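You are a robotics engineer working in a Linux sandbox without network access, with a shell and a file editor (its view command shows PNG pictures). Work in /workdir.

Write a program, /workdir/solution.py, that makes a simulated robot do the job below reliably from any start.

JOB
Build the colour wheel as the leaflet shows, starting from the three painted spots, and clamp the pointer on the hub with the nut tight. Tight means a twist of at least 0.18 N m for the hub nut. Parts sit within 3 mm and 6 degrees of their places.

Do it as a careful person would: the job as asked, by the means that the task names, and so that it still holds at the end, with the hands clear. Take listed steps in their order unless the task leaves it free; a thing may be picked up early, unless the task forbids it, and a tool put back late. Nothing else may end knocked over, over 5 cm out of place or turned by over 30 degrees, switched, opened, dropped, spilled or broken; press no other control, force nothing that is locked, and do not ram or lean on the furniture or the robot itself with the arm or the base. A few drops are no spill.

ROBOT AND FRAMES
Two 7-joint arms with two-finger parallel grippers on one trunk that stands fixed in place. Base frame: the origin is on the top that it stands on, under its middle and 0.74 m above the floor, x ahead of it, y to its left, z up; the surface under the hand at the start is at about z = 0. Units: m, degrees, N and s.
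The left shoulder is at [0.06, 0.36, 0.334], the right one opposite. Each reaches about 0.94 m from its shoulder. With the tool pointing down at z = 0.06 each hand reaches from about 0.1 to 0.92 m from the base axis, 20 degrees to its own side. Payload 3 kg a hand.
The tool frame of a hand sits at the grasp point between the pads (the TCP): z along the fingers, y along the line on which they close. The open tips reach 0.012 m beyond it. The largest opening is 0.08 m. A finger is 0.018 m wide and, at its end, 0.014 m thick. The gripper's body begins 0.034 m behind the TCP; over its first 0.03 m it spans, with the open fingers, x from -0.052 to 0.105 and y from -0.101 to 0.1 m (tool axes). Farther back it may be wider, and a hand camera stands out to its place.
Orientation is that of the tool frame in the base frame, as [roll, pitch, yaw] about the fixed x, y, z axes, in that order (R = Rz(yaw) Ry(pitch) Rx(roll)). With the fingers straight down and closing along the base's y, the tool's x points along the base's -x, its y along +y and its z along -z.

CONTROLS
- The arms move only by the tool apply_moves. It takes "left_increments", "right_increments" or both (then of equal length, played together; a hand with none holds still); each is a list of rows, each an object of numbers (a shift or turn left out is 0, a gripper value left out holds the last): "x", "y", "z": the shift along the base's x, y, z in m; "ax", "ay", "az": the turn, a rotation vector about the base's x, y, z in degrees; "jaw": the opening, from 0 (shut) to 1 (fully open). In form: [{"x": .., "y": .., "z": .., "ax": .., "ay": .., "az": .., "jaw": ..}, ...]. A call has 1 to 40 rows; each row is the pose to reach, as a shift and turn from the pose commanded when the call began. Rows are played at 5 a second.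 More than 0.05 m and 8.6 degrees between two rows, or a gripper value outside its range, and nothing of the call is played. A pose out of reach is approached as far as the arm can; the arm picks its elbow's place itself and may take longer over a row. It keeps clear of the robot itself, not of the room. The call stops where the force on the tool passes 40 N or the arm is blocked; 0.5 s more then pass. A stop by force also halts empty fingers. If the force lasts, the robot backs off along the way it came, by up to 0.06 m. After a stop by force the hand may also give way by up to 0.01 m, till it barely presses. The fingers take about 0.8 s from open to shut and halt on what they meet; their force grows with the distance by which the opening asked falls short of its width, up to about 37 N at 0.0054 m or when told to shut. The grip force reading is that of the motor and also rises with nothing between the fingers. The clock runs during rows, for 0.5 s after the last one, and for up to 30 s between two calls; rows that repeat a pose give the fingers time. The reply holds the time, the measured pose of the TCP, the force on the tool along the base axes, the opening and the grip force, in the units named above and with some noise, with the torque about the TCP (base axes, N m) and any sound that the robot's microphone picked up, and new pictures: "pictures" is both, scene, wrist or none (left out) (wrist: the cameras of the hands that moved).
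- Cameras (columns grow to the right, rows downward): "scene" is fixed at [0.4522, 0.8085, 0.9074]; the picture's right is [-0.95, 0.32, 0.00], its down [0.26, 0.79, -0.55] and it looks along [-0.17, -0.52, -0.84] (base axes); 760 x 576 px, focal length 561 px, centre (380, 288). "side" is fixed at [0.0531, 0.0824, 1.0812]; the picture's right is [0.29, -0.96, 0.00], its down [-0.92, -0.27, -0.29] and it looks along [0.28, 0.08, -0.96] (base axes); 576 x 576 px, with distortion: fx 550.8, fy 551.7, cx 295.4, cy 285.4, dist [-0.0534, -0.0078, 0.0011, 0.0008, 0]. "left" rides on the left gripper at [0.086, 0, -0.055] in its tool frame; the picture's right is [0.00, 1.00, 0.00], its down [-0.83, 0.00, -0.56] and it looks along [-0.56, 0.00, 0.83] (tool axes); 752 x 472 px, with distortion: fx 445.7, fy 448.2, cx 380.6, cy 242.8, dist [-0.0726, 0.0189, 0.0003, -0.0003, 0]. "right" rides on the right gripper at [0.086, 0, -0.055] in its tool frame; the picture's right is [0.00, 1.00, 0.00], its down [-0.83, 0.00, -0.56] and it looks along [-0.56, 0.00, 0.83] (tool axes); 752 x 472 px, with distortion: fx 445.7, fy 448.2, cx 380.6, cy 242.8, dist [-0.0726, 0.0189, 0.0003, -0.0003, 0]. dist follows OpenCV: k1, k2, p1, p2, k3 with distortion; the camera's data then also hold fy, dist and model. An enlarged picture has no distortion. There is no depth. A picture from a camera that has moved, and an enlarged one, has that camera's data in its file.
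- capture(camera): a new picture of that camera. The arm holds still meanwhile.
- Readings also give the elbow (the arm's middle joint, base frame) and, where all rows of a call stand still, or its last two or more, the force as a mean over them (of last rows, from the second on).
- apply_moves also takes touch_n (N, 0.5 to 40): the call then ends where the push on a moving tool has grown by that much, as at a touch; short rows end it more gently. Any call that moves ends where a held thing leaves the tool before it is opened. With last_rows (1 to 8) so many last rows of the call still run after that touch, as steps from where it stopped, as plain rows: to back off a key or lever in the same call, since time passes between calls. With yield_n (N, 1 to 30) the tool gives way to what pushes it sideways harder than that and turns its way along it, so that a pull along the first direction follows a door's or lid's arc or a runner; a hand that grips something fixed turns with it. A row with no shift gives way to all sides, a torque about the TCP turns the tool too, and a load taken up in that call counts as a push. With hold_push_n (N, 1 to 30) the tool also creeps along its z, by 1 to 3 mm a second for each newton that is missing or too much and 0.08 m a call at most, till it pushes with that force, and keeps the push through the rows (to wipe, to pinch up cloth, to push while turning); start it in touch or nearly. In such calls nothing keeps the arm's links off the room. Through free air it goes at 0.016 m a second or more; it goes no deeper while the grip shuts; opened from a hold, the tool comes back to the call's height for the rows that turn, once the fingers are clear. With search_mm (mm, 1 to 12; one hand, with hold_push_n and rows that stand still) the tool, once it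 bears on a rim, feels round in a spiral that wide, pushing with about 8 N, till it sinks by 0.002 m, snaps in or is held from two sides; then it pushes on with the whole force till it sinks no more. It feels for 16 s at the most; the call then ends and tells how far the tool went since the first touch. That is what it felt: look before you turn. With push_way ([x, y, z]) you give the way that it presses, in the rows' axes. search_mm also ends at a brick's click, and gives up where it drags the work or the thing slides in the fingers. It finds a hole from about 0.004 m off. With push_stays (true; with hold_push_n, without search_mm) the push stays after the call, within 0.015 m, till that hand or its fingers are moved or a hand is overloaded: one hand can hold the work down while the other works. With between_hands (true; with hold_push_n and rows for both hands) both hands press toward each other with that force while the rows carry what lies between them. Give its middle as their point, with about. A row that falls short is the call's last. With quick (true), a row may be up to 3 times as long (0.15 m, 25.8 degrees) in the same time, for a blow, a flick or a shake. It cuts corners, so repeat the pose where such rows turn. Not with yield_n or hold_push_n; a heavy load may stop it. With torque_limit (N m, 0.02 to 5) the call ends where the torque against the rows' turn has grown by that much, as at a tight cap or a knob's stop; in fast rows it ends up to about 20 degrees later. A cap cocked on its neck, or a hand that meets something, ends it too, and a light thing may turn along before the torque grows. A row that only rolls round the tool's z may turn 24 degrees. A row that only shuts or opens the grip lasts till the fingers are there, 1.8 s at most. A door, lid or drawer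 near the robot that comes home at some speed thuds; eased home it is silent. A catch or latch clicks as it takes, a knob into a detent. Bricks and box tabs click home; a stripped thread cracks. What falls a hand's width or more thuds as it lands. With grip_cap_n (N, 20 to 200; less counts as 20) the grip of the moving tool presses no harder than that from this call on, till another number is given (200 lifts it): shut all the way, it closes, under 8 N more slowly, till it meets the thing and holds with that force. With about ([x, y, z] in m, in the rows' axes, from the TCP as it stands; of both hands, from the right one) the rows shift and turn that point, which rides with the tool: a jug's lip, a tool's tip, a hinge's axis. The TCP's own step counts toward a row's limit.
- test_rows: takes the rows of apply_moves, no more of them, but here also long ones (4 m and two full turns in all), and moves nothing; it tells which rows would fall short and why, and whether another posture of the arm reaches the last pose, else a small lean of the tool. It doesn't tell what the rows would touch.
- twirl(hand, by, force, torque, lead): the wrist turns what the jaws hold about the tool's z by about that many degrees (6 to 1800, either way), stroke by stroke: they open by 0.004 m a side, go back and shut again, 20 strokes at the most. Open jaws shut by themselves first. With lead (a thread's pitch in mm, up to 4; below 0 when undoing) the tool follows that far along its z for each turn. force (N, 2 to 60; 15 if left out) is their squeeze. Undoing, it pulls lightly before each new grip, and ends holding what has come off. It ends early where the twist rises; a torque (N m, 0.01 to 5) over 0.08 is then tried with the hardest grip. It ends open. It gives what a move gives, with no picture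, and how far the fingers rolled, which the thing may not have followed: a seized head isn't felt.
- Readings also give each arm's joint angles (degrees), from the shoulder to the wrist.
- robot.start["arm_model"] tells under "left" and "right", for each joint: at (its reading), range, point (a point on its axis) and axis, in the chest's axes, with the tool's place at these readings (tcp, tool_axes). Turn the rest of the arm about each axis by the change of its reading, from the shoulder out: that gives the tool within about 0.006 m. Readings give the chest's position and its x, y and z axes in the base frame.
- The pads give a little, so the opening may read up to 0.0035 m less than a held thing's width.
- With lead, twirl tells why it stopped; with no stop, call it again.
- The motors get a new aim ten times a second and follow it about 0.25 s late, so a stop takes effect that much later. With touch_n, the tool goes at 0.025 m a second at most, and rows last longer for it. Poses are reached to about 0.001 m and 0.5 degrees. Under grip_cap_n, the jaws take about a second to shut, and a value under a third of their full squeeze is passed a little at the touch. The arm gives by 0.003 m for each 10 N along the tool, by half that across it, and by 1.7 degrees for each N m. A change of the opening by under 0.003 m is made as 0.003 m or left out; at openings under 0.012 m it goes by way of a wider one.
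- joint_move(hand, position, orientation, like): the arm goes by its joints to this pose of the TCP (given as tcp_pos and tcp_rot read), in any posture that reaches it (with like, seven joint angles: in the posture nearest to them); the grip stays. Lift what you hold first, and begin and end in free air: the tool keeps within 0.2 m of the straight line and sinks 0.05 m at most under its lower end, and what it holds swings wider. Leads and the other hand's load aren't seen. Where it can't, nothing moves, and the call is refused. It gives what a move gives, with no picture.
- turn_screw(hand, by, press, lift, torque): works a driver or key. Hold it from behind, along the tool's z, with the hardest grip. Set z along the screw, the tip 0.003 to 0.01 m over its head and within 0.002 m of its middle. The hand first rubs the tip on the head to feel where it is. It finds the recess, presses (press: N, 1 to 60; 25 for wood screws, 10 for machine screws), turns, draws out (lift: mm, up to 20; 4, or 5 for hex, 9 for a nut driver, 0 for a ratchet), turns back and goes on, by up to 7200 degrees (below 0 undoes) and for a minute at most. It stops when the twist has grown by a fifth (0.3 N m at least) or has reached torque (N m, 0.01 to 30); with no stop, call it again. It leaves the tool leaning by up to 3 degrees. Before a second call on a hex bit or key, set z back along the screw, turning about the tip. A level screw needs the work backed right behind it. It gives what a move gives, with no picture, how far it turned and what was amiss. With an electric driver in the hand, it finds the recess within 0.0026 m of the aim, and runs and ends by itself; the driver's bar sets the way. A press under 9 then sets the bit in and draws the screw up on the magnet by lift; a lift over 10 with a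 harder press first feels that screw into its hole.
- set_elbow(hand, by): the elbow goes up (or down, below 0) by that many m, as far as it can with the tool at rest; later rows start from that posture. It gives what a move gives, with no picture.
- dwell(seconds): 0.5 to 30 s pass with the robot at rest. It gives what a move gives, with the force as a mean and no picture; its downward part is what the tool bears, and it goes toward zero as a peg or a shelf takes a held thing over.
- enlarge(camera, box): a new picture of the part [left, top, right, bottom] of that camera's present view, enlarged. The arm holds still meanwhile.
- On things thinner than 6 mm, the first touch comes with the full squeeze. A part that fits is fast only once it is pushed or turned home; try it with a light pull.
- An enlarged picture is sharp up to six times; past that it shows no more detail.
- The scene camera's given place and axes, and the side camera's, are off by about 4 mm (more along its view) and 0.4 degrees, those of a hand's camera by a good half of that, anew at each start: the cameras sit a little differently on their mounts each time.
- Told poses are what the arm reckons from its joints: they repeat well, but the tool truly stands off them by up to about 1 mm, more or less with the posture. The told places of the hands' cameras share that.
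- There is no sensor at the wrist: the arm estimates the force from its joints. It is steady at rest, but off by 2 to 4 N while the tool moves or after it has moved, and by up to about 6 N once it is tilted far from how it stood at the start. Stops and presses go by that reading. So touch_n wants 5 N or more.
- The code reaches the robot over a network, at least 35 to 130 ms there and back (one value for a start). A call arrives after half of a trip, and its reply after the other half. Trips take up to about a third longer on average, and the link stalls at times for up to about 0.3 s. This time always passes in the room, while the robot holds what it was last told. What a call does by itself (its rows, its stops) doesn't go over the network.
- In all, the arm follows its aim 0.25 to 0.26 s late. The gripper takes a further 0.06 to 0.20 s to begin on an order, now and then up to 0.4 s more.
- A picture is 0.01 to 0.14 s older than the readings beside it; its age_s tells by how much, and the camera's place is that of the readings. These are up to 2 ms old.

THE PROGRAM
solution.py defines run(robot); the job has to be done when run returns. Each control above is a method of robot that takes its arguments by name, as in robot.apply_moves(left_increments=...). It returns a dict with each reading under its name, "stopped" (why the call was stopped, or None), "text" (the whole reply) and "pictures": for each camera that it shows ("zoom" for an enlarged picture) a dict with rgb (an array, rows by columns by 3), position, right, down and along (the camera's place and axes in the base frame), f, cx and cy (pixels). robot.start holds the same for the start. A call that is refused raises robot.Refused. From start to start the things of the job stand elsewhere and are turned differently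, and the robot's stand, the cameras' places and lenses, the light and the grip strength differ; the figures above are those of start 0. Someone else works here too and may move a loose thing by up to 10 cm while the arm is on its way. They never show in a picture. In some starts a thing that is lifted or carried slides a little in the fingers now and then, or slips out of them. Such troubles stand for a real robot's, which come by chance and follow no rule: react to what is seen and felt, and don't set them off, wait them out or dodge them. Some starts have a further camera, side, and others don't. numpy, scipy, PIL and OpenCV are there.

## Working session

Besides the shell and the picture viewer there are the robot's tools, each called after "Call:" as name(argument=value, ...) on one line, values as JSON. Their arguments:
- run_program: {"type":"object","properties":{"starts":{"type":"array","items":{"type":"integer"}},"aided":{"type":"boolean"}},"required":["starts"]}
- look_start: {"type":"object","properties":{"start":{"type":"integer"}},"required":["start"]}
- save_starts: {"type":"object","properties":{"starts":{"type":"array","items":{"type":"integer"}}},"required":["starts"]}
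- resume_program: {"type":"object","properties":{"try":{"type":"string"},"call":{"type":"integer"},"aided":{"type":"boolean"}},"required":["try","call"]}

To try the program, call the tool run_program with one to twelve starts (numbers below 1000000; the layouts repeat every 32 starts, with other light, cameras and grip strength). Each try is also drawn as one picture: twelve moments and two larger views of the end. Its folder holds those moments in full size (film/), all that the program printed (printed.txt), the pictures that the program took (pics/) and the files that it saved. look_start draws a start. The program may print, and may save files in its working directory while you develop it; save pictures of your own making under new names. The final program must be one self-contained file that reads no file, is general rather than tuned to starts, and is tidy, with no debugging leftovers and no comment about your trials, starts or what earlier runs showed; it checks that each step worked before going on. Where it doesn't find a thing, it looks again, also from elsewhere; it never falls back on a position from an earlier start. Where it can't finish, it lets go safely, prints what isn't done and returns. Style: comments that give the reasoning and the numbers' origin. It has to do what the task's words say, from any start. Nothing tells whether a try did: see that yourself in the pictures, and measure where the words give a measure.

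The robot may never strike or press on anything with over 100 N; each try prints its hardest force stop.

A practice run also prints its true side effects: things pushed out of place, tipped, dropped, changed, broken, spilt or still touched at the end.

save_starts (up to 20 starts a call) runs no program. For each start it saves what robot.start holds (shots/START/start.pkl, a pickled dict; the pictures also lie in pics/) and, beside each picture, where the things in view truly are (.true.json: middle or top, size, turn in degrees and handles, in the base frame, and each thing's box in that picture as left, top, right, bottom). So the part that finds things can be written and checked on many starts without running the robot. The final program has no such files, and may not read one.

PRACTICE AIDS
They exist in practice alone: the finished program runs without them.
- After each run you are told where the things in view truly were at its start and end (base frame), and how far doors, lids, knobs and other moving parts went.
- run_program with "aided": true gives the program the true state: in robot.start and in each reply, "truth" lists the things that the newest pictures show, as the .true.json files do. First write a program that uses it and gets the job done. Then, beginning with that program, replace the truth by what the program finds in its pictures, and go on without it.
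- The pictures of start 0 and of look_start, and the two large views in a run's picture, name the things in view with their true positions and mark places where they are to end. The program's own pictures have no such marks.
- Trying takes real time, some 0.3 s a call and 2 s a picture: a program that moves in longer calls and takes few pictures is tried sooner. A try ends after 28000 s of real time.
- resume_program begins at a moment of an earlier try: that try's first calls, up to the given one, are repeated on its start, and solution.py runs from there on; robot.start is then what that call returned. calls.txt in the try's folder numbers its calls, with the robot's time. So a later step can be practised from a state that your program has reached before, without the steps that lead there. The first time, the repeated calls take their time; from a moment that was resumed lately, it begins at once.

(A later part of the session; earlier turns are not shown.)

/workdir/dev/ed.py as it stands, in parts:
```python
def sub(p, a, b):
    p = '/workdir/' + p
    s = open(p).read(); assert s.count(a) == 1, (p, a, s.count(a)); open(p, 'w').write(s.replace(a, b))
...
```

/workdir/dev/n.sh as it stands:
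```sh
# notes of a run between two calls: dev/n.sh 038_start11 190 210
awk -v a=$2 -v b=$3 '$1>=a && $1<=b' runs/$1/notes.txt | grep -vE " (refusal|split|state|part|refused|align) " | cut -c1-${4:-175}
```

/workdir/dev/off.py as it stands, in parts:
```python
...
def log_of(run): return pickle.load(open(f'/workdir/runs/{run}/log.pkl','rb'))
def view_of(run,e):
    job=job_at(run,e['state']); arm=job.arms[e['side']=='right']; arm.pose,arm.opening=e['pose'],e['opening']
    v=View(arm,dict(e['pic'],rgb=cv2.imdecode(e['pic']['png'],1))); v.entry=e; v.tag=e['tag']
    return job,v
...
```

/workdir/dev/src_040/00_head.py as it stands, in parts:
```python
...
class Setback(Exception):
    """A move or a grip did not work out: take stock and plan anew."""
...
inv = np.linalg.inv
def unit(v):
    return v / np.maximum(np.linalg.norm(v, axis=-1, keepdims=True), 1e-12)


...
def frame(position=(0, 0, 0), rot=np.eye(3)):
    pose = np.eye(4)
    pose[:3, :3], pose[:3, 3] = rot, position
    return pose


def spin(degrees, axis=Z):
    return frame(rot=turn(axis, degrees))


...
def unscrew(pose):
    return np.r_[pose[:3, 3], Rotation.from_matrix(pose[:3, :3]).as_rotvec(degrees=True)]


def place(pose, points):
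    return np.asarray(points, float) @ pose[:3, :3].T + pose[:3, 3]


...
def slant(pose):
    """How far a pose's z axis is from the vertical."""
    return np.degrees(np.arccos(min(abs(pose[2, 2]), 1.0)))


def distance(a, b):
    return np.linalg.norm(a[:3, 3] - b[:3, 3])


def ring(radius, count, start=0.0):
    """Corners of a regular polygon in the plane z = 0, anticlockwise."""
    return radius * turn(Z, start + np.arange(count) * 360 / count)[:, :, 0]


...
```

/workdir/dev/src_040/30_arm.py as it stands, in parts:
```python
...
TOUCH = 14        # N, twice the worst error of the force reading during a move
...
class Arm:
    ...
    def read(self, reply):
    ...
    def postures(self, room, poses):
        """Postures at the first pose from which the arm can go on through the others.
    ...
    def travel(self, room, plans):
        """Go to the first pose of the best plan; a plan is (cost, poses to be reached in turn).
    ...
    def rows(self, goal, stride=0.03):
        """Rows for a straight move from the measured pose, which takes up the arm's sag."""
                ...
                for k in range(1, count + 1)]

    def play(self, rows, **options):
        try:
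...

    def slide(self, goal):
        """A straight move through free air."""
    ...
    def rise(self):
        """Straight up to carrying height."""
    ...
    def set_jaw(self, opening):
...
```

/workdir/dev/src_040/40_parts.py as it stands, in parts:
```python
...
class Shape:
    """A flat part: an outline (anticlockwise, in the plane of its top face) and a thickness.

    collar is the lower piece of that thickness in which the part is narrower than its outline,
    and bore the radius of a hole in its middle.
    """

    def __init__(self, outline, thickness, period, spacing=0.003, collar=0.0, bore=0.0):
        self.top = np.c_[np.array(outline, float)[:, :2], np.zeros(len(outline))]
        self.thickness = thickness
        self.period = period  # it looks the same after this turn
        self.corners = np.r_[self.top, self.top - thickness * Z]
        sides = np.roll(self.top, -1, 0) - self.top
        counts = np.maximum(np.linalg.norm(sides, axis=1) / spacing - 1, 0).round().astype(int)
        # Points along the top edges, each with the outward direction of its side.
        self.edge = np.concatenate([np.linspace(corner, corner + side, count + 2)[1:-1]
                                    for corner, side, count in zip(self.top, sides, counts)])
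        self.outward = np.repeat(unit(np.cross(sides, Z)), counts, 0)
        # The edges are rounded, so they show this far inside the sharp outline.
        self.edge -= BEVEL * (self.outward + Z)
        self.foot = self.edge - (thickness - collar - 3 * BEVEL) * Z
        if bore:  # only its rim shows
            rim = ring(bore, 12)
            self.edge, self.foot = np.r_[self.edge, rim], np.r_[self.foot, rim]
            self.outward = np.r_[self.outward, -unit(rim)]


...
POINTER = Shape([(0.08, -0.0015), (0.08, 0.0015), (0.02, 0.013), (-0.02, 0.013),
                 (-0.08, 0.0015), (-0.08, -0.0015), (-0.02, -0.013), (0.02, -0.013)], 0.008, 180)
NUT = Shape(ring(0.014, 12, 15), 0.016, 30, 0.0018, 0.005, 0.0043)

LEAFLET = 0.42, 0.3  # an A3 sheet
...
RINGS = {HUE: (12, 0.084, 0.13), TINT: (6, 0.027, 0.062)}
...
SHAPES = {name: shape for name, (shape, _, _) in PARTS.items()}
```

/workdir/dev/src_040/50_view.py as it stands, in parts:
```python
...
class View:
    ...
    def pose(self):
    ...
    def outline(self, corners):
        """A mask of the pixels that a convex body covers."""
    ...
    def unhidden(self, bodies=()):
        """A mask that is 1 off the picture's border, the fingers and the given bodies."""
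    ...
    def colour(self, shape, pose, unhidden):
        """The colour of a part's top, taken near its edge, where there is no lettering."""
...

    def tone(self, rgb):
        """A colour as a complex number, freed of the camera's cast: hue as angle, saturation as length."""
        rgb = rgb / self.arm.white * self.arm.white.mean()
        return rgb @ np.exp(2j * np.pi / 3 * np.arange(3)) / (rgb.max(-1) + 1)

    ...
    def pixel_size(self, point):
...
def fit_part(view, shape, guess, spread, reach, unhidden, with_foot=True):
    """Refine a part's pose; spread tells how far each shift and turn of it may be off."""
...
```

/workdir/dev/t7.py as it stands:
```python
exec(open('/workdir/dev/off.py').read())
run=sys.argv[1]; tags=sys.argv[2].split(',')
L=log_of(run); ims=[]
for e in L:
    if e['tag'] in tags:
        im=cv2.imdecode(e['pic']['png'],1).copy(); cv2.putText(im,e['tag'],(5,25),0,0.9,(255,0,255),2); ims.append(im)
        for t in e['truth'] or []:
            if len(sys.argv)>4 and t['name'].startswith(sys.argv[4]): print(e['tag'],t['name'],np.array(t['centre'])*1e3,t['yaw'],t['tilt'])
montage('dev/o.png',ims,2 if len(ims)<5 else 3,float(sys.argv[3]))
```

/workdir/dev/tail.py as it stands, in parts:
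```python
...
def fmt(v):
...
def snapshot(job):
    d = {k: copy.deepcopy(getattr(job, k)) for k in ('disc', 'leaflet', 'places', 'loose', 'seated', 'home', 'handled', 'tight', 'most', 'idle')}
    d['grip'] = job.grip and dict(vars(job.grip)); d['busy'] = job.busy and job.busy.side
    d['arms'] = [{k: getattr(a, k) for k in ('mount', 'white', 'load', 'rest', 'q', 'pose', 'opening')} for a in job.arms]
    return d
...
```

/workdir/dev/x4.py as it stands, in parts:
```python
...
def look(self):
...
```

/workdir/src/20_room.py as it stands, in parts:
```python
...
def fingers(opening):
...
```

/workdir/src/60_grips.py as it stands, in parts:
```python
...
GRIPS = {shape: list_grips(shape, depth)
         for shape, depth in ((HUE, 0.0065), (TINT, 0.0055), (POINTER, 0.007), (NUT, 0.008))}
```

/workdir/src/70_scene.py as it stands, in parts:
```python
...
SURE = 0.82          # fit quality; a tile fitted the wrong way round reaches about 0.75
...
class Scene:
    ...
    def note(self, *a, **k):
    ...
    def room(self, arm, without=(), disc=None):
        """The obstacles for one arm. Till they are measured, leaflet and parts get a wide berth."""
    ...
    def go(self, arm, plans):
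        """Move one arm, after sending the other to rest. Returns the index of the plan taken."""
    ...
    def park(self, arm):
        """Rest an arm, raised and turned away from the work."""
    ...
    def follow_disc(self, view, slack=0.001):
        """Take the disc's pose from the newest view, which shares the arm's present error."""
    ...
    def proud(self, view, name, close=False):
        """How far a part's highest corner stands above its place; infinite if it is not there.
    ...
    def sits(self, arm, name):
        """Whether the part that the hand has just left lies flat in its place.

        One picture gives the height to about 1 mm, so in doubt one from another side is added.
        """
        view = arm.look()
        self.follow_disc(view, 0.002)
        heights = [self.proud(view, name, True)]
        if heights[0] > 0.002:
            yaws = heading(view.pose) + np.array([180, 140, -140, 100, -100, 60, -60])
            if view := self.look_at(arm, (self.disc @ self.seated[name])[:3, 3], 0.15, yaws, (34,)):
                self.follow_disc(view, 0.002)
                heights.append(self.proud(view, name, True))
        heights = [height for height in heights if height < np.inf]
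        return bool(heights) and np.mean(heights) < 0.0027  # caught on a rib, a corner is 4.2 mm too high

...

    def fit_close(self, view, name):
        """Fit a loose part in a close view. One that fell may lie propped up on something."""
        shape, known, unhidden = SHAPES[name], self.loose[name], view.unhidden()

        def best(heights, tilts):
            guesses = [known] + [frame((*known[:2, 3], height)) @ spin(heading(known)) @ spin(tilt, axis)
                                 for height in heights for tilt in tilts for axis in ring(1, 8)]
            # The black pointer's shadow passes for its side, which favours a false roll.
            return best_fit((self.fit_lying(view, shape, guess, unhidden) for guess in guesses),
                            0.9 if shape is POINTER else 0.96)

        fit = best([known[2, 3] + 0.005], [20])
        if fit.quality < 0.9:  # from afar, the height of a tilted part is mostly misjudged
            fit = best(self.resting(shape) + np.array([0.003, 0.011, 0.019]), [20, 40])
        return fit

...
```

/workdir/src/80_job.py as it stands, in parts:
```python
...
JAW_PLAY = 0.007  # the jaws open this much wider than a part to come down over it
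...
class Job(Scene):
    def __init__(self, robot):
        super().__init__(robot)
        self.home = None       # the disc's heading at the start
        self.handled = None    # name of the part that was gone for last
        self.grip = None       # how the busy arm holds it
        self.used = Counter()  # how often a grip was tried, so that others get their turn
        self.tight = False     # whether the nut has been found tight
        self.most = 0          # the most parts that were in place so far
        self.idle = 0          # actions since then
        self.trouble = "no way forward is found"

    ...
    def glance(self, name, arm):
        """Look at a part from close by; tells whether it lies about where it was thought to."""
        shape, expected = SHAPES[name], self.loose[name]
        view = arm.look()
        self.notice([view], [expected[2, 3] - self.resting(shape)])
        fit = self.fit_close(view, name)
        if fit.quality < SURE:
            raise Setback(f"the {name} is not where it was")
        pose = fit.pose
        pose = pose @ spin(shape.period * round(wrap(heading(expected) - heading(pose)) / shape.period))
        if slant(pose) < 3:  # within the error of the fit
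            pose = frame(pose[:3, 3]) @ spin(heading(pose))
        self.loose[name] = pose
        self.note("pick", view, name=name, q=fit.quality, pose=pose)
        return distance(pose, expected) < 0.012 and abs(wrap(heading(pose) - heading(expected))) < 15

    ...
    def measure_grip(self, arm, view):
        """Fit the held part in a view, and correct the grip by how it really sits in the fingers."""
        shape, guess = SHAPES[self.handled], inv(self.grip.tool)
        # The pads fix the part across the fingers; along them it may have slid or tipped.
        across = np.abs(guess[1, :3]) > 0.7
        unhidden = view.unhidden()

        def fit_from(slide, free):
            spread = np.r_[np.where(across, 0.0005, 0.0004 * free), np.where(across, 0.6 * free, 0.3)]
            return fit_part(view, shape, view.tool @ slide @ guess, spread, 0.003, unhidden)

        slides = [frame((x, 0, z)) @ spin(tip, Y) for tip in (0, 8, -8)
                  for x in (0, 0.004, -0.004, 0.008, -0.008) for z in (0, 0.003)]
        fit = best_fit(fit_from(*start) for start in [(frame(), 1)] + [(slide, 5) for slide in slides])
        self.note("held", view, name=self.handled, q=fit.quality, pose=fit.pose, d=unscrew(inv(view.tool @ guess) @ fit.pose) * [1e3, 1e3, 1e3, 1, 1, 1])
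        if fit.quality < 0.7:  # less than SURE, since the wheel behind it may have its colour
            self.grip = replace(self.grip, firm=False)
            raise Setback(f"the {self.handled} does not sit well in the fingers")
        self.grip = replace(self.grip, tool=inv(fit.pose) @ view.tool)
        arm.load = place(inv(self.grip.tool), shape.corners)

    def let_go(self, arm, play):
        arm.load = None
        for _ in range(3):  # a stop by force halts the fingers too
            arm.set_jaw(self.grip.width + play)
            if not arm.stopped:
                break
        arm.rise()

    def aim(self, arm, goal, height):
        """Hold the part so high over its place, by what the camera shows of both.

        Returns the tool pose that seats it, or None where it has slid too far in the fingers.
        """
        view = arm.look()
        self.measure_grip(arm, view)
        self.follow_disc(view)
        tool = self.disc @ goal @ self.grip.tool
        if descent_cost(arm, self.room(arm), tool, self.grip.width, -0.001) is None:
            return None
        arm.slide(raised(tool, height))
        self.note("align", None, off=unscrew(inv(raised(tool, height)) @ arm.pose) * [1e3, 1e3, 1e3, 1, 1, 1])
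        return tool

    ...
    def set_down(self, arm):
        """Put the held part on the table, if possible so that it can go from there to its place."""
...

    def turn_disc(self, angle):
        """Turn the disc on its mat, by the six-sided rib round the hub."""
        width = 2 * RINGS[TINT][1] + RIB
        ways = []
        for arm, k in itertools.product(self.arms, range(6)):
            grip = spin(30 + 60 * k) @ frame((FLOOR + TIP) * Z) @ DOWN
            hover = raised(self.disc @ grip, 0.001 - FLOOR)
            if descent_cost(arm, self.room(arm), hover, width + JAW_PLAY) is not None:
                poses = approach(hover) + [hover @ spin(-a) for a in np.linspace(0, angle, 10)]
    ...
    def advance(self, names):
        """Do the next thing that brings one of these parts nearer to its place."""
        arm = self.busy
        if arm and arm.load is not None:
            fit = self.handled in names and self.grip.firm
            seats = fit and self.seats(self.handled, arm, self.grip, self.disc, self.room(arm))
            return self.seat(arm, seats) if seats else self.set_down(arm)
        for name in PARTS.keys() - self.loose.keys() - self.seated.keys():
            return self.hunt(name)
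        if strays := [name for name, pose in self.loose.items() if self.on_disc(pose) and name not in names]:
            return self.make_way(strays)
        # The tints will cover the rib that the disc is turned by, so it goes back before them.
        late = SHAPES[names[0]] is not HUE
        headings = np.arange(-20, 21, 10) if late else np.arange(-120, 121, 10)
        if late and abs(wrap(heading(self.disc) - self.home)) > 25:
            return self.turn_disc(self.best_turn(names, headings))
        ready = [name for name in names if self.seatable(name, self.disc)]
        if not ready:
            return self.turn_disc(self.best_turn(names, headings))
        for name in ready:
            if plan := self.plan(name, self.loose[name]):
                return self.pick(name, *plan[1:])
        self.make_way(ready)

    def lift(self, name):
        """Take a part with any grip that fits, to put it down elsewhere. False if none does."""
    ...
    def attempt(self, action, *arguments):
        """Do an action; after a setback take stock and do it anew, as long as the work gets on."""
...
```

View /workdir/dev/o.png

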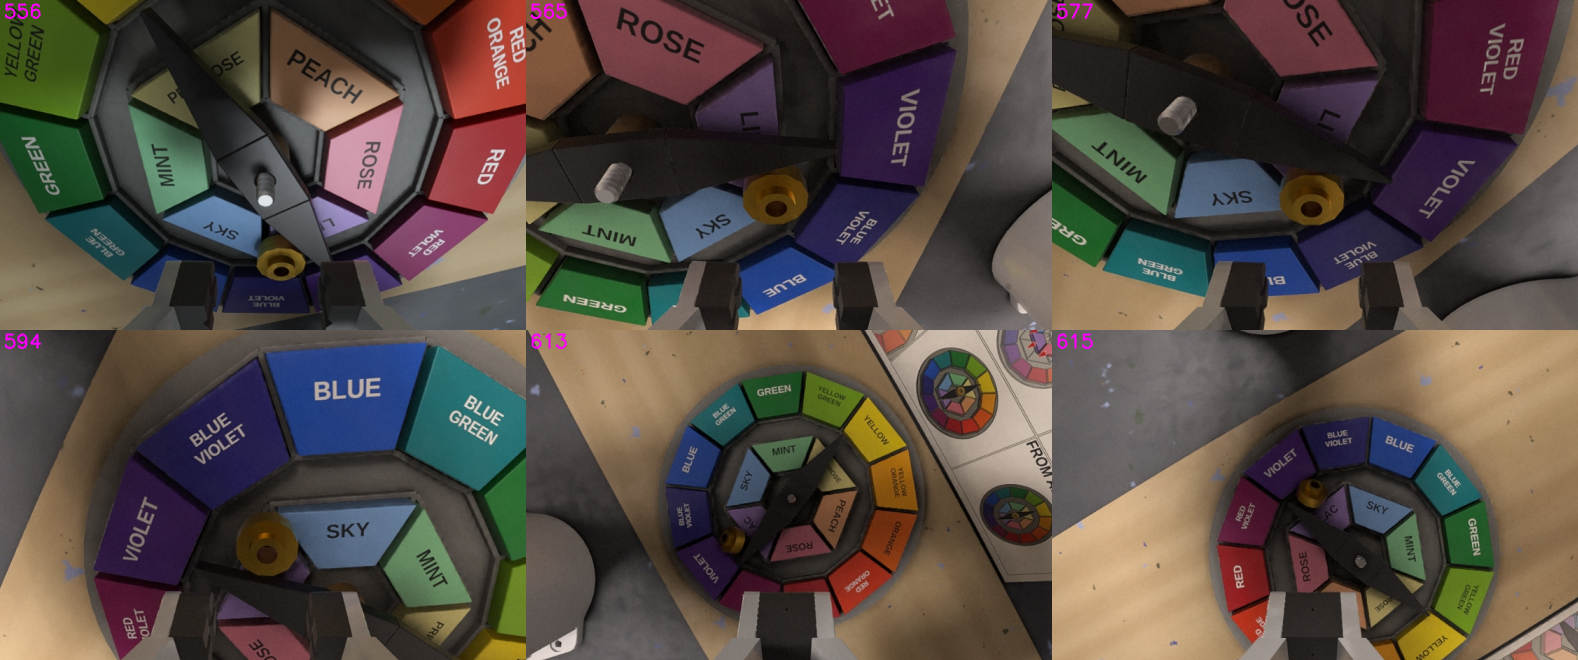

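```bash
cd /workdir && python3 dev/t7.py 042_start0 337,339,342,345 0.7 primrose; cp dev/o.png dev/o1.png; sh dev/n.sh 042_start6 400 505 150 | grep -v -E " check | disc n" | head -50;  python3 dev/t7.py 042_start6 415,432,442,444,448,478 0.7
```

```text
337 primrose tint tile [488. -71.  29.] -123.0 90
339 primrose tint tile [488. -71.  29.] -123.0 90
342 primrose tint tile [488. -71.  29.] -123.0 90
345 primrose tint tile [488. -71.  29.] -123.0 90
404 704s c89 pick name=pointer q=0.96 pose=(475.0,580.1,20.4 h90.0 s0.0)
406 707s c89 down off=[-0.23 0.39 0.75 -0.10 -0.10 -0.24] q=[-29 25 0.80 141 -0.80 14 -117]
407 708s c89 shut d=-0.70 force=[2.60 -0.20 1.00]
409 711s c89 DROP name=pointer where=way at=(440.0,580.6,85.4 h129.6 s0.4)
416 722s c92 plan name=pointer arm=left cost=0.00 firm=True
419 728s c92 pick name=pointer q=0.99 pose=(444.2,584.9,18.6 h125.9 s4.9)
421 731s c92 down off=[0.49 0.36 -0.07 -0.04 -0.04 0.08] q=[-35 24 4.90 145 15 11 81]
422 732s c92 shut d=-0.90 force=[-0.90 -2.40 1.20]
424 735s c93 DROP name=pointer where=way at=(433.7,579.5,83.5 h-43.8 s3.9)
431 745s c96 plan name=pointer arm=left cost=24.00 firm=True
434 751s c96 pick name=pointer q=0.93 pose=(442.4,587.2,17.2 h137.6 s0.0)
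436 754s c96 down off=[-0.12 0.29 -1.93 -0.20 -0.00 0.14] q=[-27 24 -2.40 145 4.60 11 -76]
437 755s c96 shut d=-1.10 force=[1.70 -1.80 4.20]
442 764s c97 held name=pointer q=0.92 pose=(358.1,298.1,74.6 h8.9 s10.9) d=[-0.71 -0.22 -5.52 -0.01 -11 0.25]
444 766s c97 held name=pointer q=0.89 pose=(359.1,298.4,66.6 h9.5 s10.4) d=[1.60 -0.22 -2.23 -0.01 -9.57 0.03]
446 769s c97 in left=19.40 off=[-10 -1.14 -17 -0.44 8.97 -0.05] force=[2.00 -2.00 -0.60] q=[-16 28 30 135 163 -33 36]
448 770s c98 held name=pointer q=0.88 pose=(356.7,298.5,63.2 h9.1 s5.5) d=[-0.69 -0.05 1.31 0.05 4.10 0.01]
449 772s c98 SETBACK why=the arm fell short of its aim
450 772s c115 SETBACK why=the disc is not to be seen
451 790s c132 SETBACK why=the disc is not to be seen
452 809s c149 SETBACK why=the disc is not to be seen
453 826s c165 SETBACK why=the disc is not to be seen
454 843s c182 SETBACK why=the disc is not to be seen
462 878s c184 held name=pointer q=0.79 pose=(361.8,298.7,76.3 h8.9 s10.2) d=[2.44 -0.21 -2.27 0.11 -9.70 0.08]
464 880s c184 held name=pointer q=0.67 pose=(359.2,298.4,69.8 h8.8 s0.2) d=[0.23 0.16 -0.65 -0.09 0.04 -0.07]
464 880s c184 SETBACK why=the pointer does not sit well in the fingers
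471 891s c186 put name=pointer pose=(399.6,0.0,12.4 h0.0 s0.0) left=-6.12
473 894s c187 plan name=pointer arm=right cost=0.00 firm=True
478 903s c188 SETBACK why=the pointer is not where it was
488 937s c199 plan name=pointer arm=right cost=0.00 firm=True
492 948s c200 pick name=pointer q=1.00 pose=(407.2,59.7,12.0 h0.6 s6.0)
494 960s c203 drag name=pointer arm=left shift=[35 0.00 0.00] tool=(421.2,107.4,28.0 h168.0 s20.1)
496 962s c204 plan name=pointer arm=right cost=0.00 firm=True
500 973s c205 SETBACK why=the pointer is not where it was
```

View /workdir/dev/o1.png

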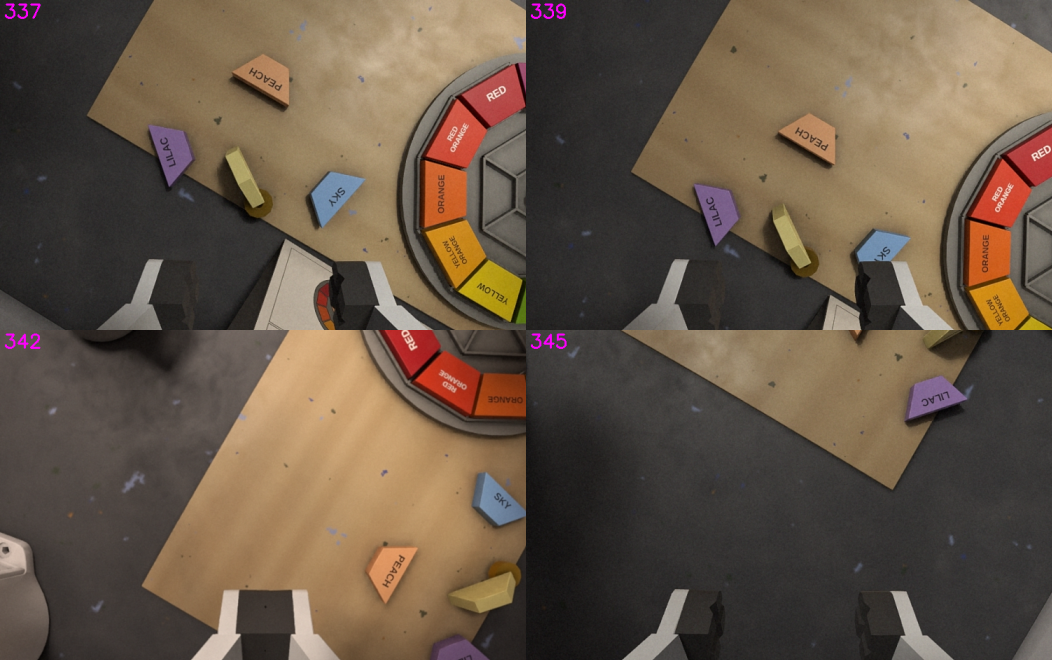

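View /workdir/dev/o.png

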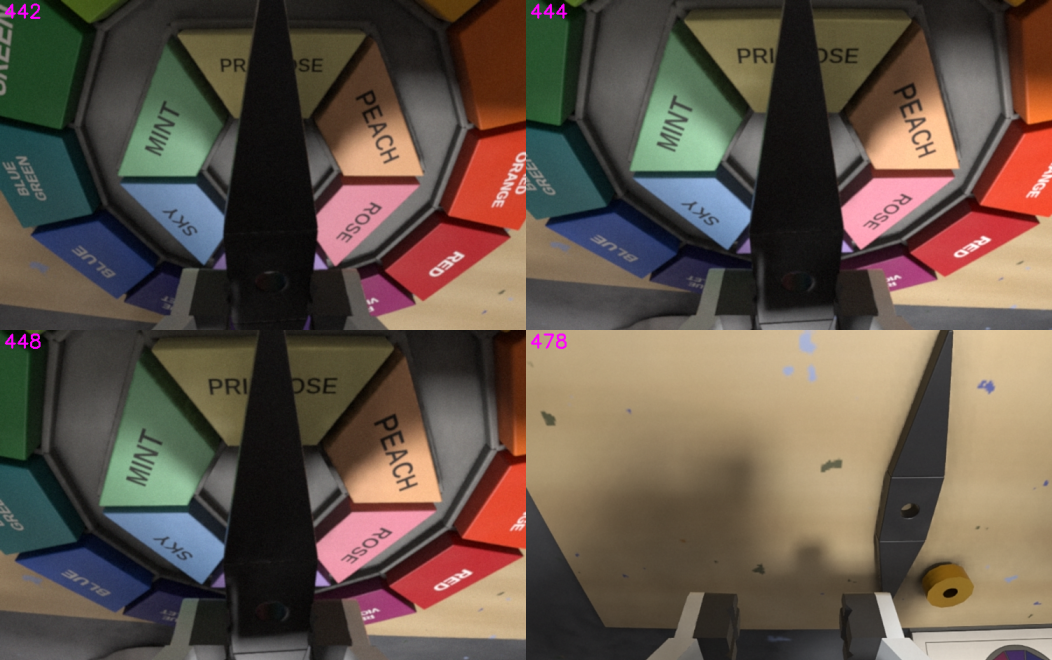

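```bash
cd /workdir && cat dev/off.py dev/x1.py; cat dev/t21.py; grep -h "held name=pointer" runs/03[89]*/notes.txt runs/04*/notes.txt | awk '{print $6, $(NF-1)}' | sort | awk '{a=$2<0?-$2:$2; if(a>2) print}' | tr '\n' ';'; grep -h "held name=pointer" runs/03[89]*/notes.txt runs/04*/notes.txt | wc -l
```

```text
"""offline helpers: load the sources and logged views/states"""
import glob, pickle, types, sys, time, os
import numpy as np
from PIL import Image
np.set_printoptions(precision=2,suppress=True,linewidth=200)
for _p in sorted(glob.glob('/workdir/src/[0-9][0-9]_*.py')): exec(compile(open(_p).read(),_p,'exec'))
_t=open('/workdir/dev/tail.py').read(); exec(_t[_t.index('def fmt('):_t.index('def note(')].replace('copy.deepcopy','__import__("copy").deepcopy'))
def _note(self,what,view=None,**k):
    if VERBOSE: print('   ',what,' '.join(f'{a}={fmt(b)}' for a,b in k.items()))
VERBOSE=False
Scene.note=Arm.note=_note
class FakeRobot:
    class Refused(Exception): pass
    def __init__(s,start): s.start=start
def start_of(run):
    p=f'/workdir/runs/{run}/start.pkl'
    return pickle.load(open(p if os.path.exists(p) else f"/workdir/shots/{run.split('start')[1]}/start.pkl",'rb'))
def job_at(run,state):
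    job=Job(FakeRobot(start_of(run)))
    if not isinstance(state,dict): state=pickle.load(open(f'/workdir/runs/{run}/states.pkl','rb'))[state]
    restore(job,state)
    for a,s in zip(job.arms,state['arms']): a.q,a.pose,a.opening=s['q'],s['pose'],s['opening']
    return job
def log_of(run): return pickle.load(open(f'/workdir/runs/{run}/log.pkl','rb'))
def view_of(run,e):
    job=job_at(run,e['state']); arm=job.arms[e['side']=='right']; arm.pose,arm.opening=e['pose'],e['opening']
    v=View(arm,dict(e['pic'],rgb=cv2.imdecode(e['pic']['png'],1))); v.entry=e; v.tag=e['tag']
    return job,v
def save(p,im): Image.fromarray(np.clip(im,0,255).astype(np.uint8)).save(p)
def montage(p,ims,cols,sc=1):
    ims=[cv2.resize(np.clip(i,0,255).astype(np.uint8),None,fx=sc,fy=sc,interpolation=cv2.INTER_AREA if sc<1 else cv2.INTER_CUBIC) for i in ims]
    h=max(i.shape[0] for i in ims); w=max(i.shape[1] for i in ims); M=np.zeros((-(-len(ims)//cols)*h,cols*w,3),np.uint8)
    for k,i in enumerate(ims): M[k//cols*h:k//cols*h+i.shape[0],k%cols*w:k%cols*w+i.shape[1]]=i if i.ndim==3 else i[...,None]
    save(p,M)
def draw(v,sets,box=None,sc=2):
    """sets: list of (pixels, colour)"""
    x0,y0,x1,y1=box or (0,0,*v.size); im=cv2.resize(v.rgb[y0:y1,x0:x1].astype(np.uint8),None,fx=sc,fy=sc,interpolation=cv2.INTER_CUBIC)
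    for px,c in sets:
        for p in px: cv2.circle(im,tuple(np.round(((p-(x0,y0)+.5)*sc-.5)*16).astype(int).tolist()),20,c,-1,cv2.LINE_AA,4)
    return im
def go_on(self):
    for count in (5, 6):
        while self.attempt(self.work_on, STEPS[4:count]):
            pass
Job.go_on = go_on
exec(open('dev/off.py').read())
import collections
def truth(e,name):
    n=name.replace('-',' ')
    return next((t for t in e['truth'] or [] if t['name'] in (n+' hue tile',n+' tint tile')),None)
for a in sys.argv[1:]:
    run,name,tags=a.split(':')
    for e in log_of(run):
        if e['tag'] not in tags.split(','): continue
        job,v=view_of(run,e); arm=v.arm; arm.look=lambda: v; t=truth(e,name); got={}
        job.note=lambda what,view=None,**k: got.update(k) if what=='pick' else None
        try: r=job.glance(name,arm); p=job.loose[name]; print(run,e['tag'],name,r,'q%.2f'%got['q'],fmt(p),t and (fmt((place(p,-0.0065*Z)-t['centre'])*1e3),t['tilt']))
        except Setback as s: print(run,e['tag'],s)
q=0.69 -2.13;q=0.72 5.19;q=0.79 -9.70;q=0.79 8.00;q=0.82 11;q=0.88 4.10;q=0.89 -9.57;q=0.92 -11;q=0.96 -2.87;q=0.98 -2.54;q=1.00 -2.61;77
```

```bash
cd /workdir && cat > dev/t24.py <<'E'
exec(open('dev/off.py').read())
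def lettering(self, shape, pose):
    grey = self.rgb.mean(2) + 10
    fine, broad = (cv2.GaussianBlur(grey, (0, 0), width / self.pixel_size(pose[:3, 3])) for width in (0.0004, 0.0015))
    face = self.outline(place(pose, 0.7 * shape.top)) * self.unhidden()
    return np.percentile(np.abs(fine / broad - 1)[face > 0], 90) if face.any() else np.nan
import collections
R=collections.defaultdict(list)
for run in sys.argv[1:]:
    run=os.path.basename(run)
    for e in log_of(run):
        for what,k in e.get('notes',[]):
            if what in('pick','check','held') and SHAPES[k['name']] in RINGS and k['q']>0.7 and (what!='check' or k['close']):
                job,v=view_of(run,e); l=lettering(v,SHAPES[k['name']],k['pose'])
                R[what].append((l,run,e['tag'],k['name']))
for w,r in R.items():
    r.sort(); print(w,len(r),np.nanpercentile([x[0] for x in r],[5,25,50,95])*100); print('  ',[(round(x[0]*100,1),x[1],x[2],x[3]) for x in r[:12]])
E
python3 dev/t24.py runs/042_start29 runs/040_start{0,1,6,10,13,19,20,34,37,47,61} runs/039_start{16,18,21,22,24}
```

```text
pick 373 [10.42 13.84 17.62 27.34]
   [(np.float32(1.2), '042_start29', '57', 'red'), (np.float32(9.2), '040_start61', '271', 'yellow-green'), (np.float32(9.4), '042_start29', '203', 'orange'), (np.float32(9.4), '039_start21', '263', 'yellow-green'), (np.float32(9.5), '040_start6', '184', 'yellow-orange'), (np.float32(9.5), '039_start16', '56', 'yellow'), (np.float32(9.6), '040_start61', '165', 'yellow-orange'), (np.float32(9.6), '040_start20', '80', 'yellow'), (np.float32(9.7), '039_start24', '77', 'yellow'), (np.float32(9.8), '040_start34', '207', 'yellow-orange'), (np.float32(9.8), '040_start13', '246', 'yellow-green'), (np.float32(9.9), '039_start24', '194', 'yellow-orange')]
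held 626 [ 9.76 12.39 15.54 25.41]
   [(np.float32(1.7), '042_start29', '63', 'red'), (np.float32(1.7), '042_start29', '65', 'red'), (np.float32(7.7), '040_start6', '101', 'yellow'), (np.float32(7.8), '040_start6', '103', 'yellow'), (np.float32(8.6), '039_start24', '149', 'orange'), (np.float32(8.7), '039_start21', '271', 'yellow-green'), (np.float32(8.9), '039_start21', '269', 'yellow-green'), (np.float32(9.0), '040_start47', '120', 'orange'), (np.float32(9.1), '039_start24', '147', 'orange'), (np.float32(9.1), '042_start29', '222', 'orange'), (np.float32(9.2), '040_start61', '281', 'yellow-green'), (np.float32(9.3), '042_start29', '224', 'orange')]
check 308 [11.06 14.   16.87 27.2 ]
   [(np.float32(0.9), '042_start29', '70', 'red'), (np.float32(8.9), '039_start16', '124', 'orange'), (np.float32(9.7), '039_start21', '276', 'yellow-green'), (np.float32(9.8), '039_start21', '379', 'primrose'), (np.float32(9.8), '039_start21', '56', 'yellow'), (np.float32(10.1), '040_start6', '286', 'yellow-green'), (np.float32(10.3), '039_start24', '315', 'yellow-green'), (np.float32(10.3), '039_start21', '206', 'yellow-orange'), (np.float32(10.4), '039_start22', '268', 'yellow-green'), (np.float32(10.6), '039_start24', '154', 'orange'), (np.float32(10.6), '040_start6', '108', 'yellow'), (np.float32(10.7), '042_start29', '229', 'orange')]
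```

```bash
cd /workdir && cat > dev/e1.py <<'E'
exec(open('dev/ed.py').read())
P='src/40_parts.py'
sub(P,'''    collar is the lower piece of that thickness in which the part is narrower than its outline,
    and bore the radius of a hole in its middle.
    """

    def __init__(self, outline, thickness, period, spacing=0.003, collar=0.0, bore=0.0):''','''    collar is the lower piece of that thickness in which the part is narrower than its outline,
    and rim holds points round a hole in its middle.
    """

    def __init__(self, outline, thickness, period, spacing=0.003, collar=0.0, rim=None):''')
sub(P,'''        if bore:  # only its rim shows
            rim = ring(bore, 12)
            self.edge, self.foot = np.r_[self.edge, rim], np.r_[self.foot, rim]
            self.outward = np.r_[self.outward, -unit(rim)]''','''        if rim is not None:
            self.edge, self.foot = np.r_[self.edge, rim], np.r_[self.foot, rim]
            self.outward = np.r_[self.outward, -unit(rim * (1, 1, 0))]''')
sub(P,'''NUT = Shape(ring(0.014, 12, 15), 0.016, 30, 0.0018, 0.005, 0.0043)
''','''NUT = Shape(ring(0.014, 12, 15), 0.016, 30, 0.0018, 0.005, ring(0.0043, 12))
# Upside down it has the same outline, and the hole's rim stands above that by the collar's height.
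UPTURNED_NUT = Shape(NUT.top, 0.011, 30, 0.0018, rim=ring(0.0043, 12) + 0.005 * Z)
''')
P='src/50_view.py'
sub(P,'''    def tone(self, rgb):''','''    def blank(self, shape, pose):
        """Whether a tile shows its unlettered back. Letters have a contrast of over 7 %, grain under 2 %."""
        grey, pixel = self.rgb.mean(2) + 10, self.pixel_size(pose[:3, 3])
        fine, broad = (cv2.GaussianBlur(grey, (0, 0), width / pixel) for width in (0.0004, 0.0015))
        face = self.outline(place(pose, 0.7 * shape.top)) * self.unhidden() > 0
        return face.any() and np.percentile(np.abs(fine / broad - 1)[face], 90) < 0.045

    def tone(self, rgb):''')
P='src/70_scene.py'
sub(P,'''    def fit_close(self, view, name):
        """Fit a loose part in a close view. One that fell may lie propped up on something."""
        shape, known, unhidden = SHAPES[name], self.loose[name], view.unhidden()
''','''    def fit_close(self, view, shape, known):
        """Fit a loose part in a close view. One that fell may lie propped up on something."""
        unhidden = view.unhidden()
''')
sub(P,'''        heights = [self.proud(view, name, True)]
        if heights''','''        if SHAPES[name] in RINGS and view.blank(SHAPES[name], self.disc @ self.seated[name]):
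            return False
        heights = [self.proud(view, name, True)]
        if heights''')
P='src/80_job.py'
sub(P,'''        self.grip = None       # how the busy arm holds it
''','''        self.grip = None       # how the busy arm holds it
        self.upturned = False  # whether it is upside down, as it may be after a fall
''')
sub(P,'''        fit = self.fit_close(view, name)
        if fit.quality < SURE:''','''        fits = [self.fit_close(view, model, self.loose[name])
                for model in ([NUT, UPTURNED_NUT] if shape is NUT else [shape])]
        fit = max(fits, key=lambda fit: fit.quality)
        self.upturned = view.blank(shape, fit.pose) if shape in RINGS else fit is not fits[0]
        self.note("fits", None, q=np.array([f.quality for f in fits]), upturned=self.upturned)
        if fit.quality < SURE:''')
sub(P,'''        """Fit the held part in a view, and correct the grip by how it really sits in the fingers."""''',
'''        """Correct the grip by how the held part sits in a view. False if it sits badly."""''')
sub(P,'''        if fit.quality < 0.7:  # less than SURE, since the wheel behind it may have its colour
            self.grip = replace(self.grip, firm=False)
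            raise Setback(f"the {self.handled} does not sit well in the fingers")
        self.grip = replace(self.grip, tool=inv(fit.pose) @ view.tool)
        arm.load = place(inv(self.grip.tool), shape.corners)
''','''        # Less than SURE will do, since the wheel behind the part may have its colour. The pointer
        # is seen end on: where it seems tipped, it may as well be rolled.
        if fit.quality < 0.7 or shape is POINTER and slant(inv(view.tool @ guess) @ fit.pose) > 4:
            return False
        self.grip = replace(self.grip, tool=inv(fit.pose) @ view.tool)
        arm.load = place(inv(self.grip.tool), shape.corners)
        return True
''')
sub(P,'''        self.measure_grip(arm, view)
        self.follow_disc(view)''','''        if not self.measure_grip(arm, view):
            return None
        self.follow_disc(view)''')
sub(P,'''    def turn_disc(self, angle):''','''    def turn_over(self, giver):
        """Pass the held part to the other hand, which takes it from the opposite side."""
        taker, shape = self.arms[giver is self.arms[0]], SHAPES[self.handled]
        body = UPTURNED_NUT if shape is NUT else shape
        part = inv(self.grip.tool) @ frame(-body.thickness * Z) @ spin(180, X)  # right side up, in the tool frame
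        # On a tile the hands meet tip to tip. On the thinner nut they reach past each other, crosswise.
        grips = [grip for grip in GRIPS[shape] if grip.cost < 1
                 and abs((part @ grip.tool)[1, 1]) < (0.1 if shape is NUT else 2)]
        away, side = frame(-0.2 * Z), np.sign(giver.chain.shoulder[1])
        rooms, ways = {arm: self.room(arm) for arm in self.arms}, []
        for yaw, roll, grip in itertools.product((0, 20, -20), range(0, 360, 30), grips):
            # Midway between the arms, and high enough for a hand on its side to clear the wheel.
            give = frame((0.36, 0, 0.19)) @ spin(yaw) @ spin(90 * side, X) @ spin(roll)
            take = give @ part @ grip.tool
            lines = [give, give @ away], [take @ away, take]
            costs = [min((cost for cost, _ in arm.postures(rooms[arm], line)), default=np.inf)
                     for arm, line in zip((giver, taker), lines)]
            ways += [(sum(costs), lines, grip)] if sum(costs) < np.inf else []
        taken = self.go(giver, [(cost, lines[0]) for cost, lines, _ in ways])
        if taken is None:
            raise Setback(f"the hands cannot meet to turn the {self.handled} over")
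        _, (_, line), grip = ways[taken]
        giver.rest = giver.q
        self.note("meet", None, ways=len(ways), cost=ways[taken][0], q=giver.q, pose=giver.pose)
        if taker.travel(self.room(taker), [(0, line)]) is None:
            raise Setback(f"the hands cannot meet to turn the {self.handled} over")
        try:
            taker.set_jaw(grip.width + 2 * JAW_PLAY)
            taker.slide(line[1] @ frame(-0.06 * Z))
            view = taker.look()
            fit = fit_part(view, shape, giver.pose @ part, (0.002, 0.002, 0.002, 2, 2, 2), 0.005, view.unhidden())
            self.note("offered", view, q=fit.quality, pose=fit.pose, d=unscrew(inv(giver.pose @ part) @ fit.pose) * [1e3, 1e3, 1e3, 1, 1, 1], jq=taker.q)
            tool = (fit.pose if fit.quality > SURE else giver.pose @ part) @ grip.tool
            taker.slide(tool @ frame(-0.015 * Z))
            taker.play(taker.rows(tool, 0.003), touch_n=TOUCH)
            self.note("met", None, off=unscrew(inv(tool) @ taker.pose) * [1e3, 1e3, 1e3, 1, 1, 1], force=taker.force)
            taker.set_jaw(0)
            self.note("took", None, d=(taker.opening - grip.width) * 1e3, force=taker.force)
            if distance(taker.pose, tool) > 0.004 or abs(taker.opening - grip.width) > 0.004:
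                raise Setback(f"the other hand did not get hold of the {self.handled}")
            giver.load, taker.load = None, place(inv(grip.tool), shape.corners)
            giver, taker, self.grip, self.upturned = taker, giver, grip, False
        finally:  # either way, the empty hand goes to rest
            self.busy, giver.rest = giver, giver.q
            self.open_jaw(taker, grip.width + 2 * JAW_PLAY)
            taker.slide(taker.pose @ away)
            self.park(taker)
            self.busy = giver

    def turn_disc(self, angle):''')
sub(P,'''    def let_go(self, arm, play):
        arm.load = None
        for _ in range(3):  # a stop by force halts the fingers too
            arm.set_jaw(self.grip.width + play)
            if not arm.stopped:
                break
        arm.rise()
''','''    def open_jaw(self, arm, opening):
        arm.load = None
        for _ in range(3):  # a stop by force halts the fingers too
            arm.set_jaw(opening)
            if not arm.stopped:
                break

    def let_go(self, arm, play):
        self.open_jaw(arm, self.grip.width + play)
        arm.rise()
''')
sub(P,'''            fit = self.handled in names and self.grip.firm
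''','''            if self.upturned and self.grip.firm:
                return self.turn_over(arm)
            fit = self.handled in names and self.grip.firm
''')
E
python3 dev/e1.py && sed -i "s/'handled', 'tight'/'handled', 'upturned', 'tight'/" dev/tail.py && cat > dev/x5.py <<'E'
import random
def go_on(self):
    names = ['yellow', 'primrose', 'nut']
    done = []
    def flip(name):
        arm = self.busy
        if not (arm and arm.load is not None):
            self.lift(name); return True
        if name not in done:
            self.turn_over(arm); done.append(name); self.upturned = True
        self.set_down(self.busy)
        return self.busy.load is not None
    for name in names:
        self.idle = 0
        while self.attempt(flip, name): pass
    self.idle = 0
    steps = [['yellow'], ['primrose'], ['pointer'], ['nut']]
    for count in range(1, 5):
        while self.attempt(self.work_on, steps[:count]): pass
Job.go_on = go_on
E
python3 dev/build.py dev/tail.py dev/x5.py && python3 dev/t21.py 042_start29:nut:572,672,590,601,611,550,552 042_start31:nut:565,574,577,594,602 042_start29:red:57
```

```text
2055 linesTraceback (most recent call last):
  File "/workdir/dev/t21.py", line 12, in <module>
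    try: r=job.glance(name,arm); p=job.loose[name]; print(run,e['tag'],name,r,'q%.2f'%got['q'],fmt(p),t and (fmt((place(p,-0.0065*Z)-t['centre'])*1e3),t['tilt']))
           ~~~~~~~~~~^^^^^^^^^^
  File "/workdir/src/80_job.py", line 134, in glance
    shape, expected = SHAPES[name], self.loose[name]
                                    ~~~~~~~~~~^^^^^^
KeyError: 'nut'
```

```bash
cd /workdir && cat > dev/t21.py <<'E'
exec(open('dev/off.py').read())
def truth(e,name):
    n=name.replace('-',' ')
    return next((t for t in e['truth'] or [] if t['name'] in (n+' hue tile',n+' tint tile')),None)
for a in sys.argv[1:]:
    run,name,tags=a.split(':')
    for e in log_of(run):
        if e['tag'] not in tags.split(',') and not (tags=='all' and any(w=='pick' and k['name']==name for w,k in e.get('notes',[]))): continue
        job,v=view_of(run,e); arm=v.arm; arm.look=lambda: v; t=truth(e,name); got={}
        if name not in job.loose: continue
        job.note=lambda what,view=None,**k: got.update({what:k}) if what in('pick','fits') else None
        try: r=job.glance(name,arm); p=job.loose[name]; print(run,e['tag'],name,r,got['fits'],fmt(p),t and (fmt((place(p,-0.0065*Z)-t['centre'])*1e3),t['tilt']))
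        except Setback as s: print(run,e['tag'],s,got.get('fits'))
E
python3 dev/t21.py 042_start29:nut:572,672,590,601,611,580,621,632,645,654 042_start31:nut:565,574,577,594,602,586 042_start29:red:57 $(for s in 0 1 6 10 13 19 20 34 37 47 61; do echo 040_start$s:nut:all; done)
```

```text
042_start29 572 nut True {'q': array([0.82, 0.97]), 'upturned': True} (451.0,198.9,37.2 h0.0 s0.0) None
042_start29 580 the nut is not where it was {'q': array([0.56, 0.81]), 'upturned': True}
042_start29 590 nut True {'q': array([0.72, 0.91]), 'upturned': True} (451.1,199.4,37.5 h30.0 s0.0) None
042_start29 601 nut True {'q': array([0.7 , 0.85]), 'upturned': True} (451.5,199.1,37.3 h-0.4 s0.0) None
042_start29 611 nut True {'q': array([0.58, 0.83]), 'upturned': True} (451.3,199.1,37.2 h0.4 s0.0) None
042_start29 621 nut True {'q': array([0.73, 0.88]), 'upturned': True} (451.4,199.0,37.0 h1.1 s0.0) None
042_start29 632 nut True {'q': array([0.77, 0.97]), 'upturned': True} (452.4,198.9,37.8 h-0.4 s0.0) None
042_start29 645 nut True {'q': array([0.78, 0.91]), 'upturned': True} (452.5,198.8,37.9 h-0.2 s0.0) None
042_start29 654 nut True {'q': array([0.85, 0.97]), 'upturned': True} (452.8,198.7,37.5 h0.1 s0.0) None
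042_start29 672 nut True {'q': array([0.76, 0.99]), 'upturned': True} (415.9,0.3,15.8 h-0.9 s0.0) None
042_start31 565 nut True {'q': array([0.81, 0.93]), 'upturned': True} (299.2,303.6,37.1 h2.9 s0.0) None
042_start31 574 nut True {'q': array([0.85, 0.97]), 'upturned': True} (299.3,304.3,37.2 h2.5 s0.0) None
042_start31 577 nut True {'q': array([0.8 , 0.92]), 'upturned': True} (299.1,303.8,37.0 h2.7 s0.0) None
042_start31 586 nut True {'q': array([0.67, 0.9 ]), 'upturned': True} (299.5,303.6,37.5 h2.5 s0.0) None
042_start31 594 nut True {'q': array([0.81, 1.  ]), 'upturned': True} (298.7,304.9,38.1 h2.9 s0.0) None
042_start31 602 nut True {'q': array([0.86, 0.99]), 'upturned': True} (299.1,304.7,37.6 h1.7 s0.0) None
042_start29 57 red True {'q': array([1.]), 'upturned': np.True_} (383.5,2.2,16.9 h-116.1 s0.0) ('[0.50 0.19 -0.56]', 180)
040_start0 435 nut True {'q': array([0.97, 0.8 ]), 'upturned': False} (504.4,-43.9,20.3 h8.5 s0.0) None
040_start1 501 nut True {'q': array([1.  , 0.77]), 'upturned': False} (484.9,-120.1,20.9 h8.5 s0.0) None
040_start6 431 nut True {'q': array([1.  , 0.77]), 'upturned': False} (461.7,94.9,19.9 h7.7 s0.0) None
040_start10 408 nut True {'q': array([0.99, 0.75]), 'upturned': False} (439.0,-93.9,20.4 h19.7 s0.0) None
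040_start13 421 nut True {'q': array([1.  , 0.74]), 'upturned': False} (490.2,-14.4,20.9 h18.7 s0.0) None
040_start19 428 nut True {'q': array([0.99, 0.76]), 'upturned': False} (459.5,-146.1,20.6 h28.2 s0.0) None
040_start20 466 nut True {'q': array([0.97, 0.78]), 'upturned': False} (467.7,37.1,21.0 h4.2 s0.0) None
040_start34 537 nut True {'q': array([1.  , 0.88]), 'upturned': False} (402.2,-156.9,20.5 h15.5 s0.0) None
040_start37 467 nut True {'q': array([1.  , 0.77]), 'upturned': False} (454.8,115.2,21.7 h3.8 s0.0) None
040_start47 415 nut True {'q': array([0.99, 0.76]), 'upturned': False} (471.9,-226.5,21.3 h21.1 s0.0) None
040_start61 440 nut True {'q': array([1.  , 0.77]), 'upturned': False} (482.9,22.0,20.5 h11.3 s0.0) None
```

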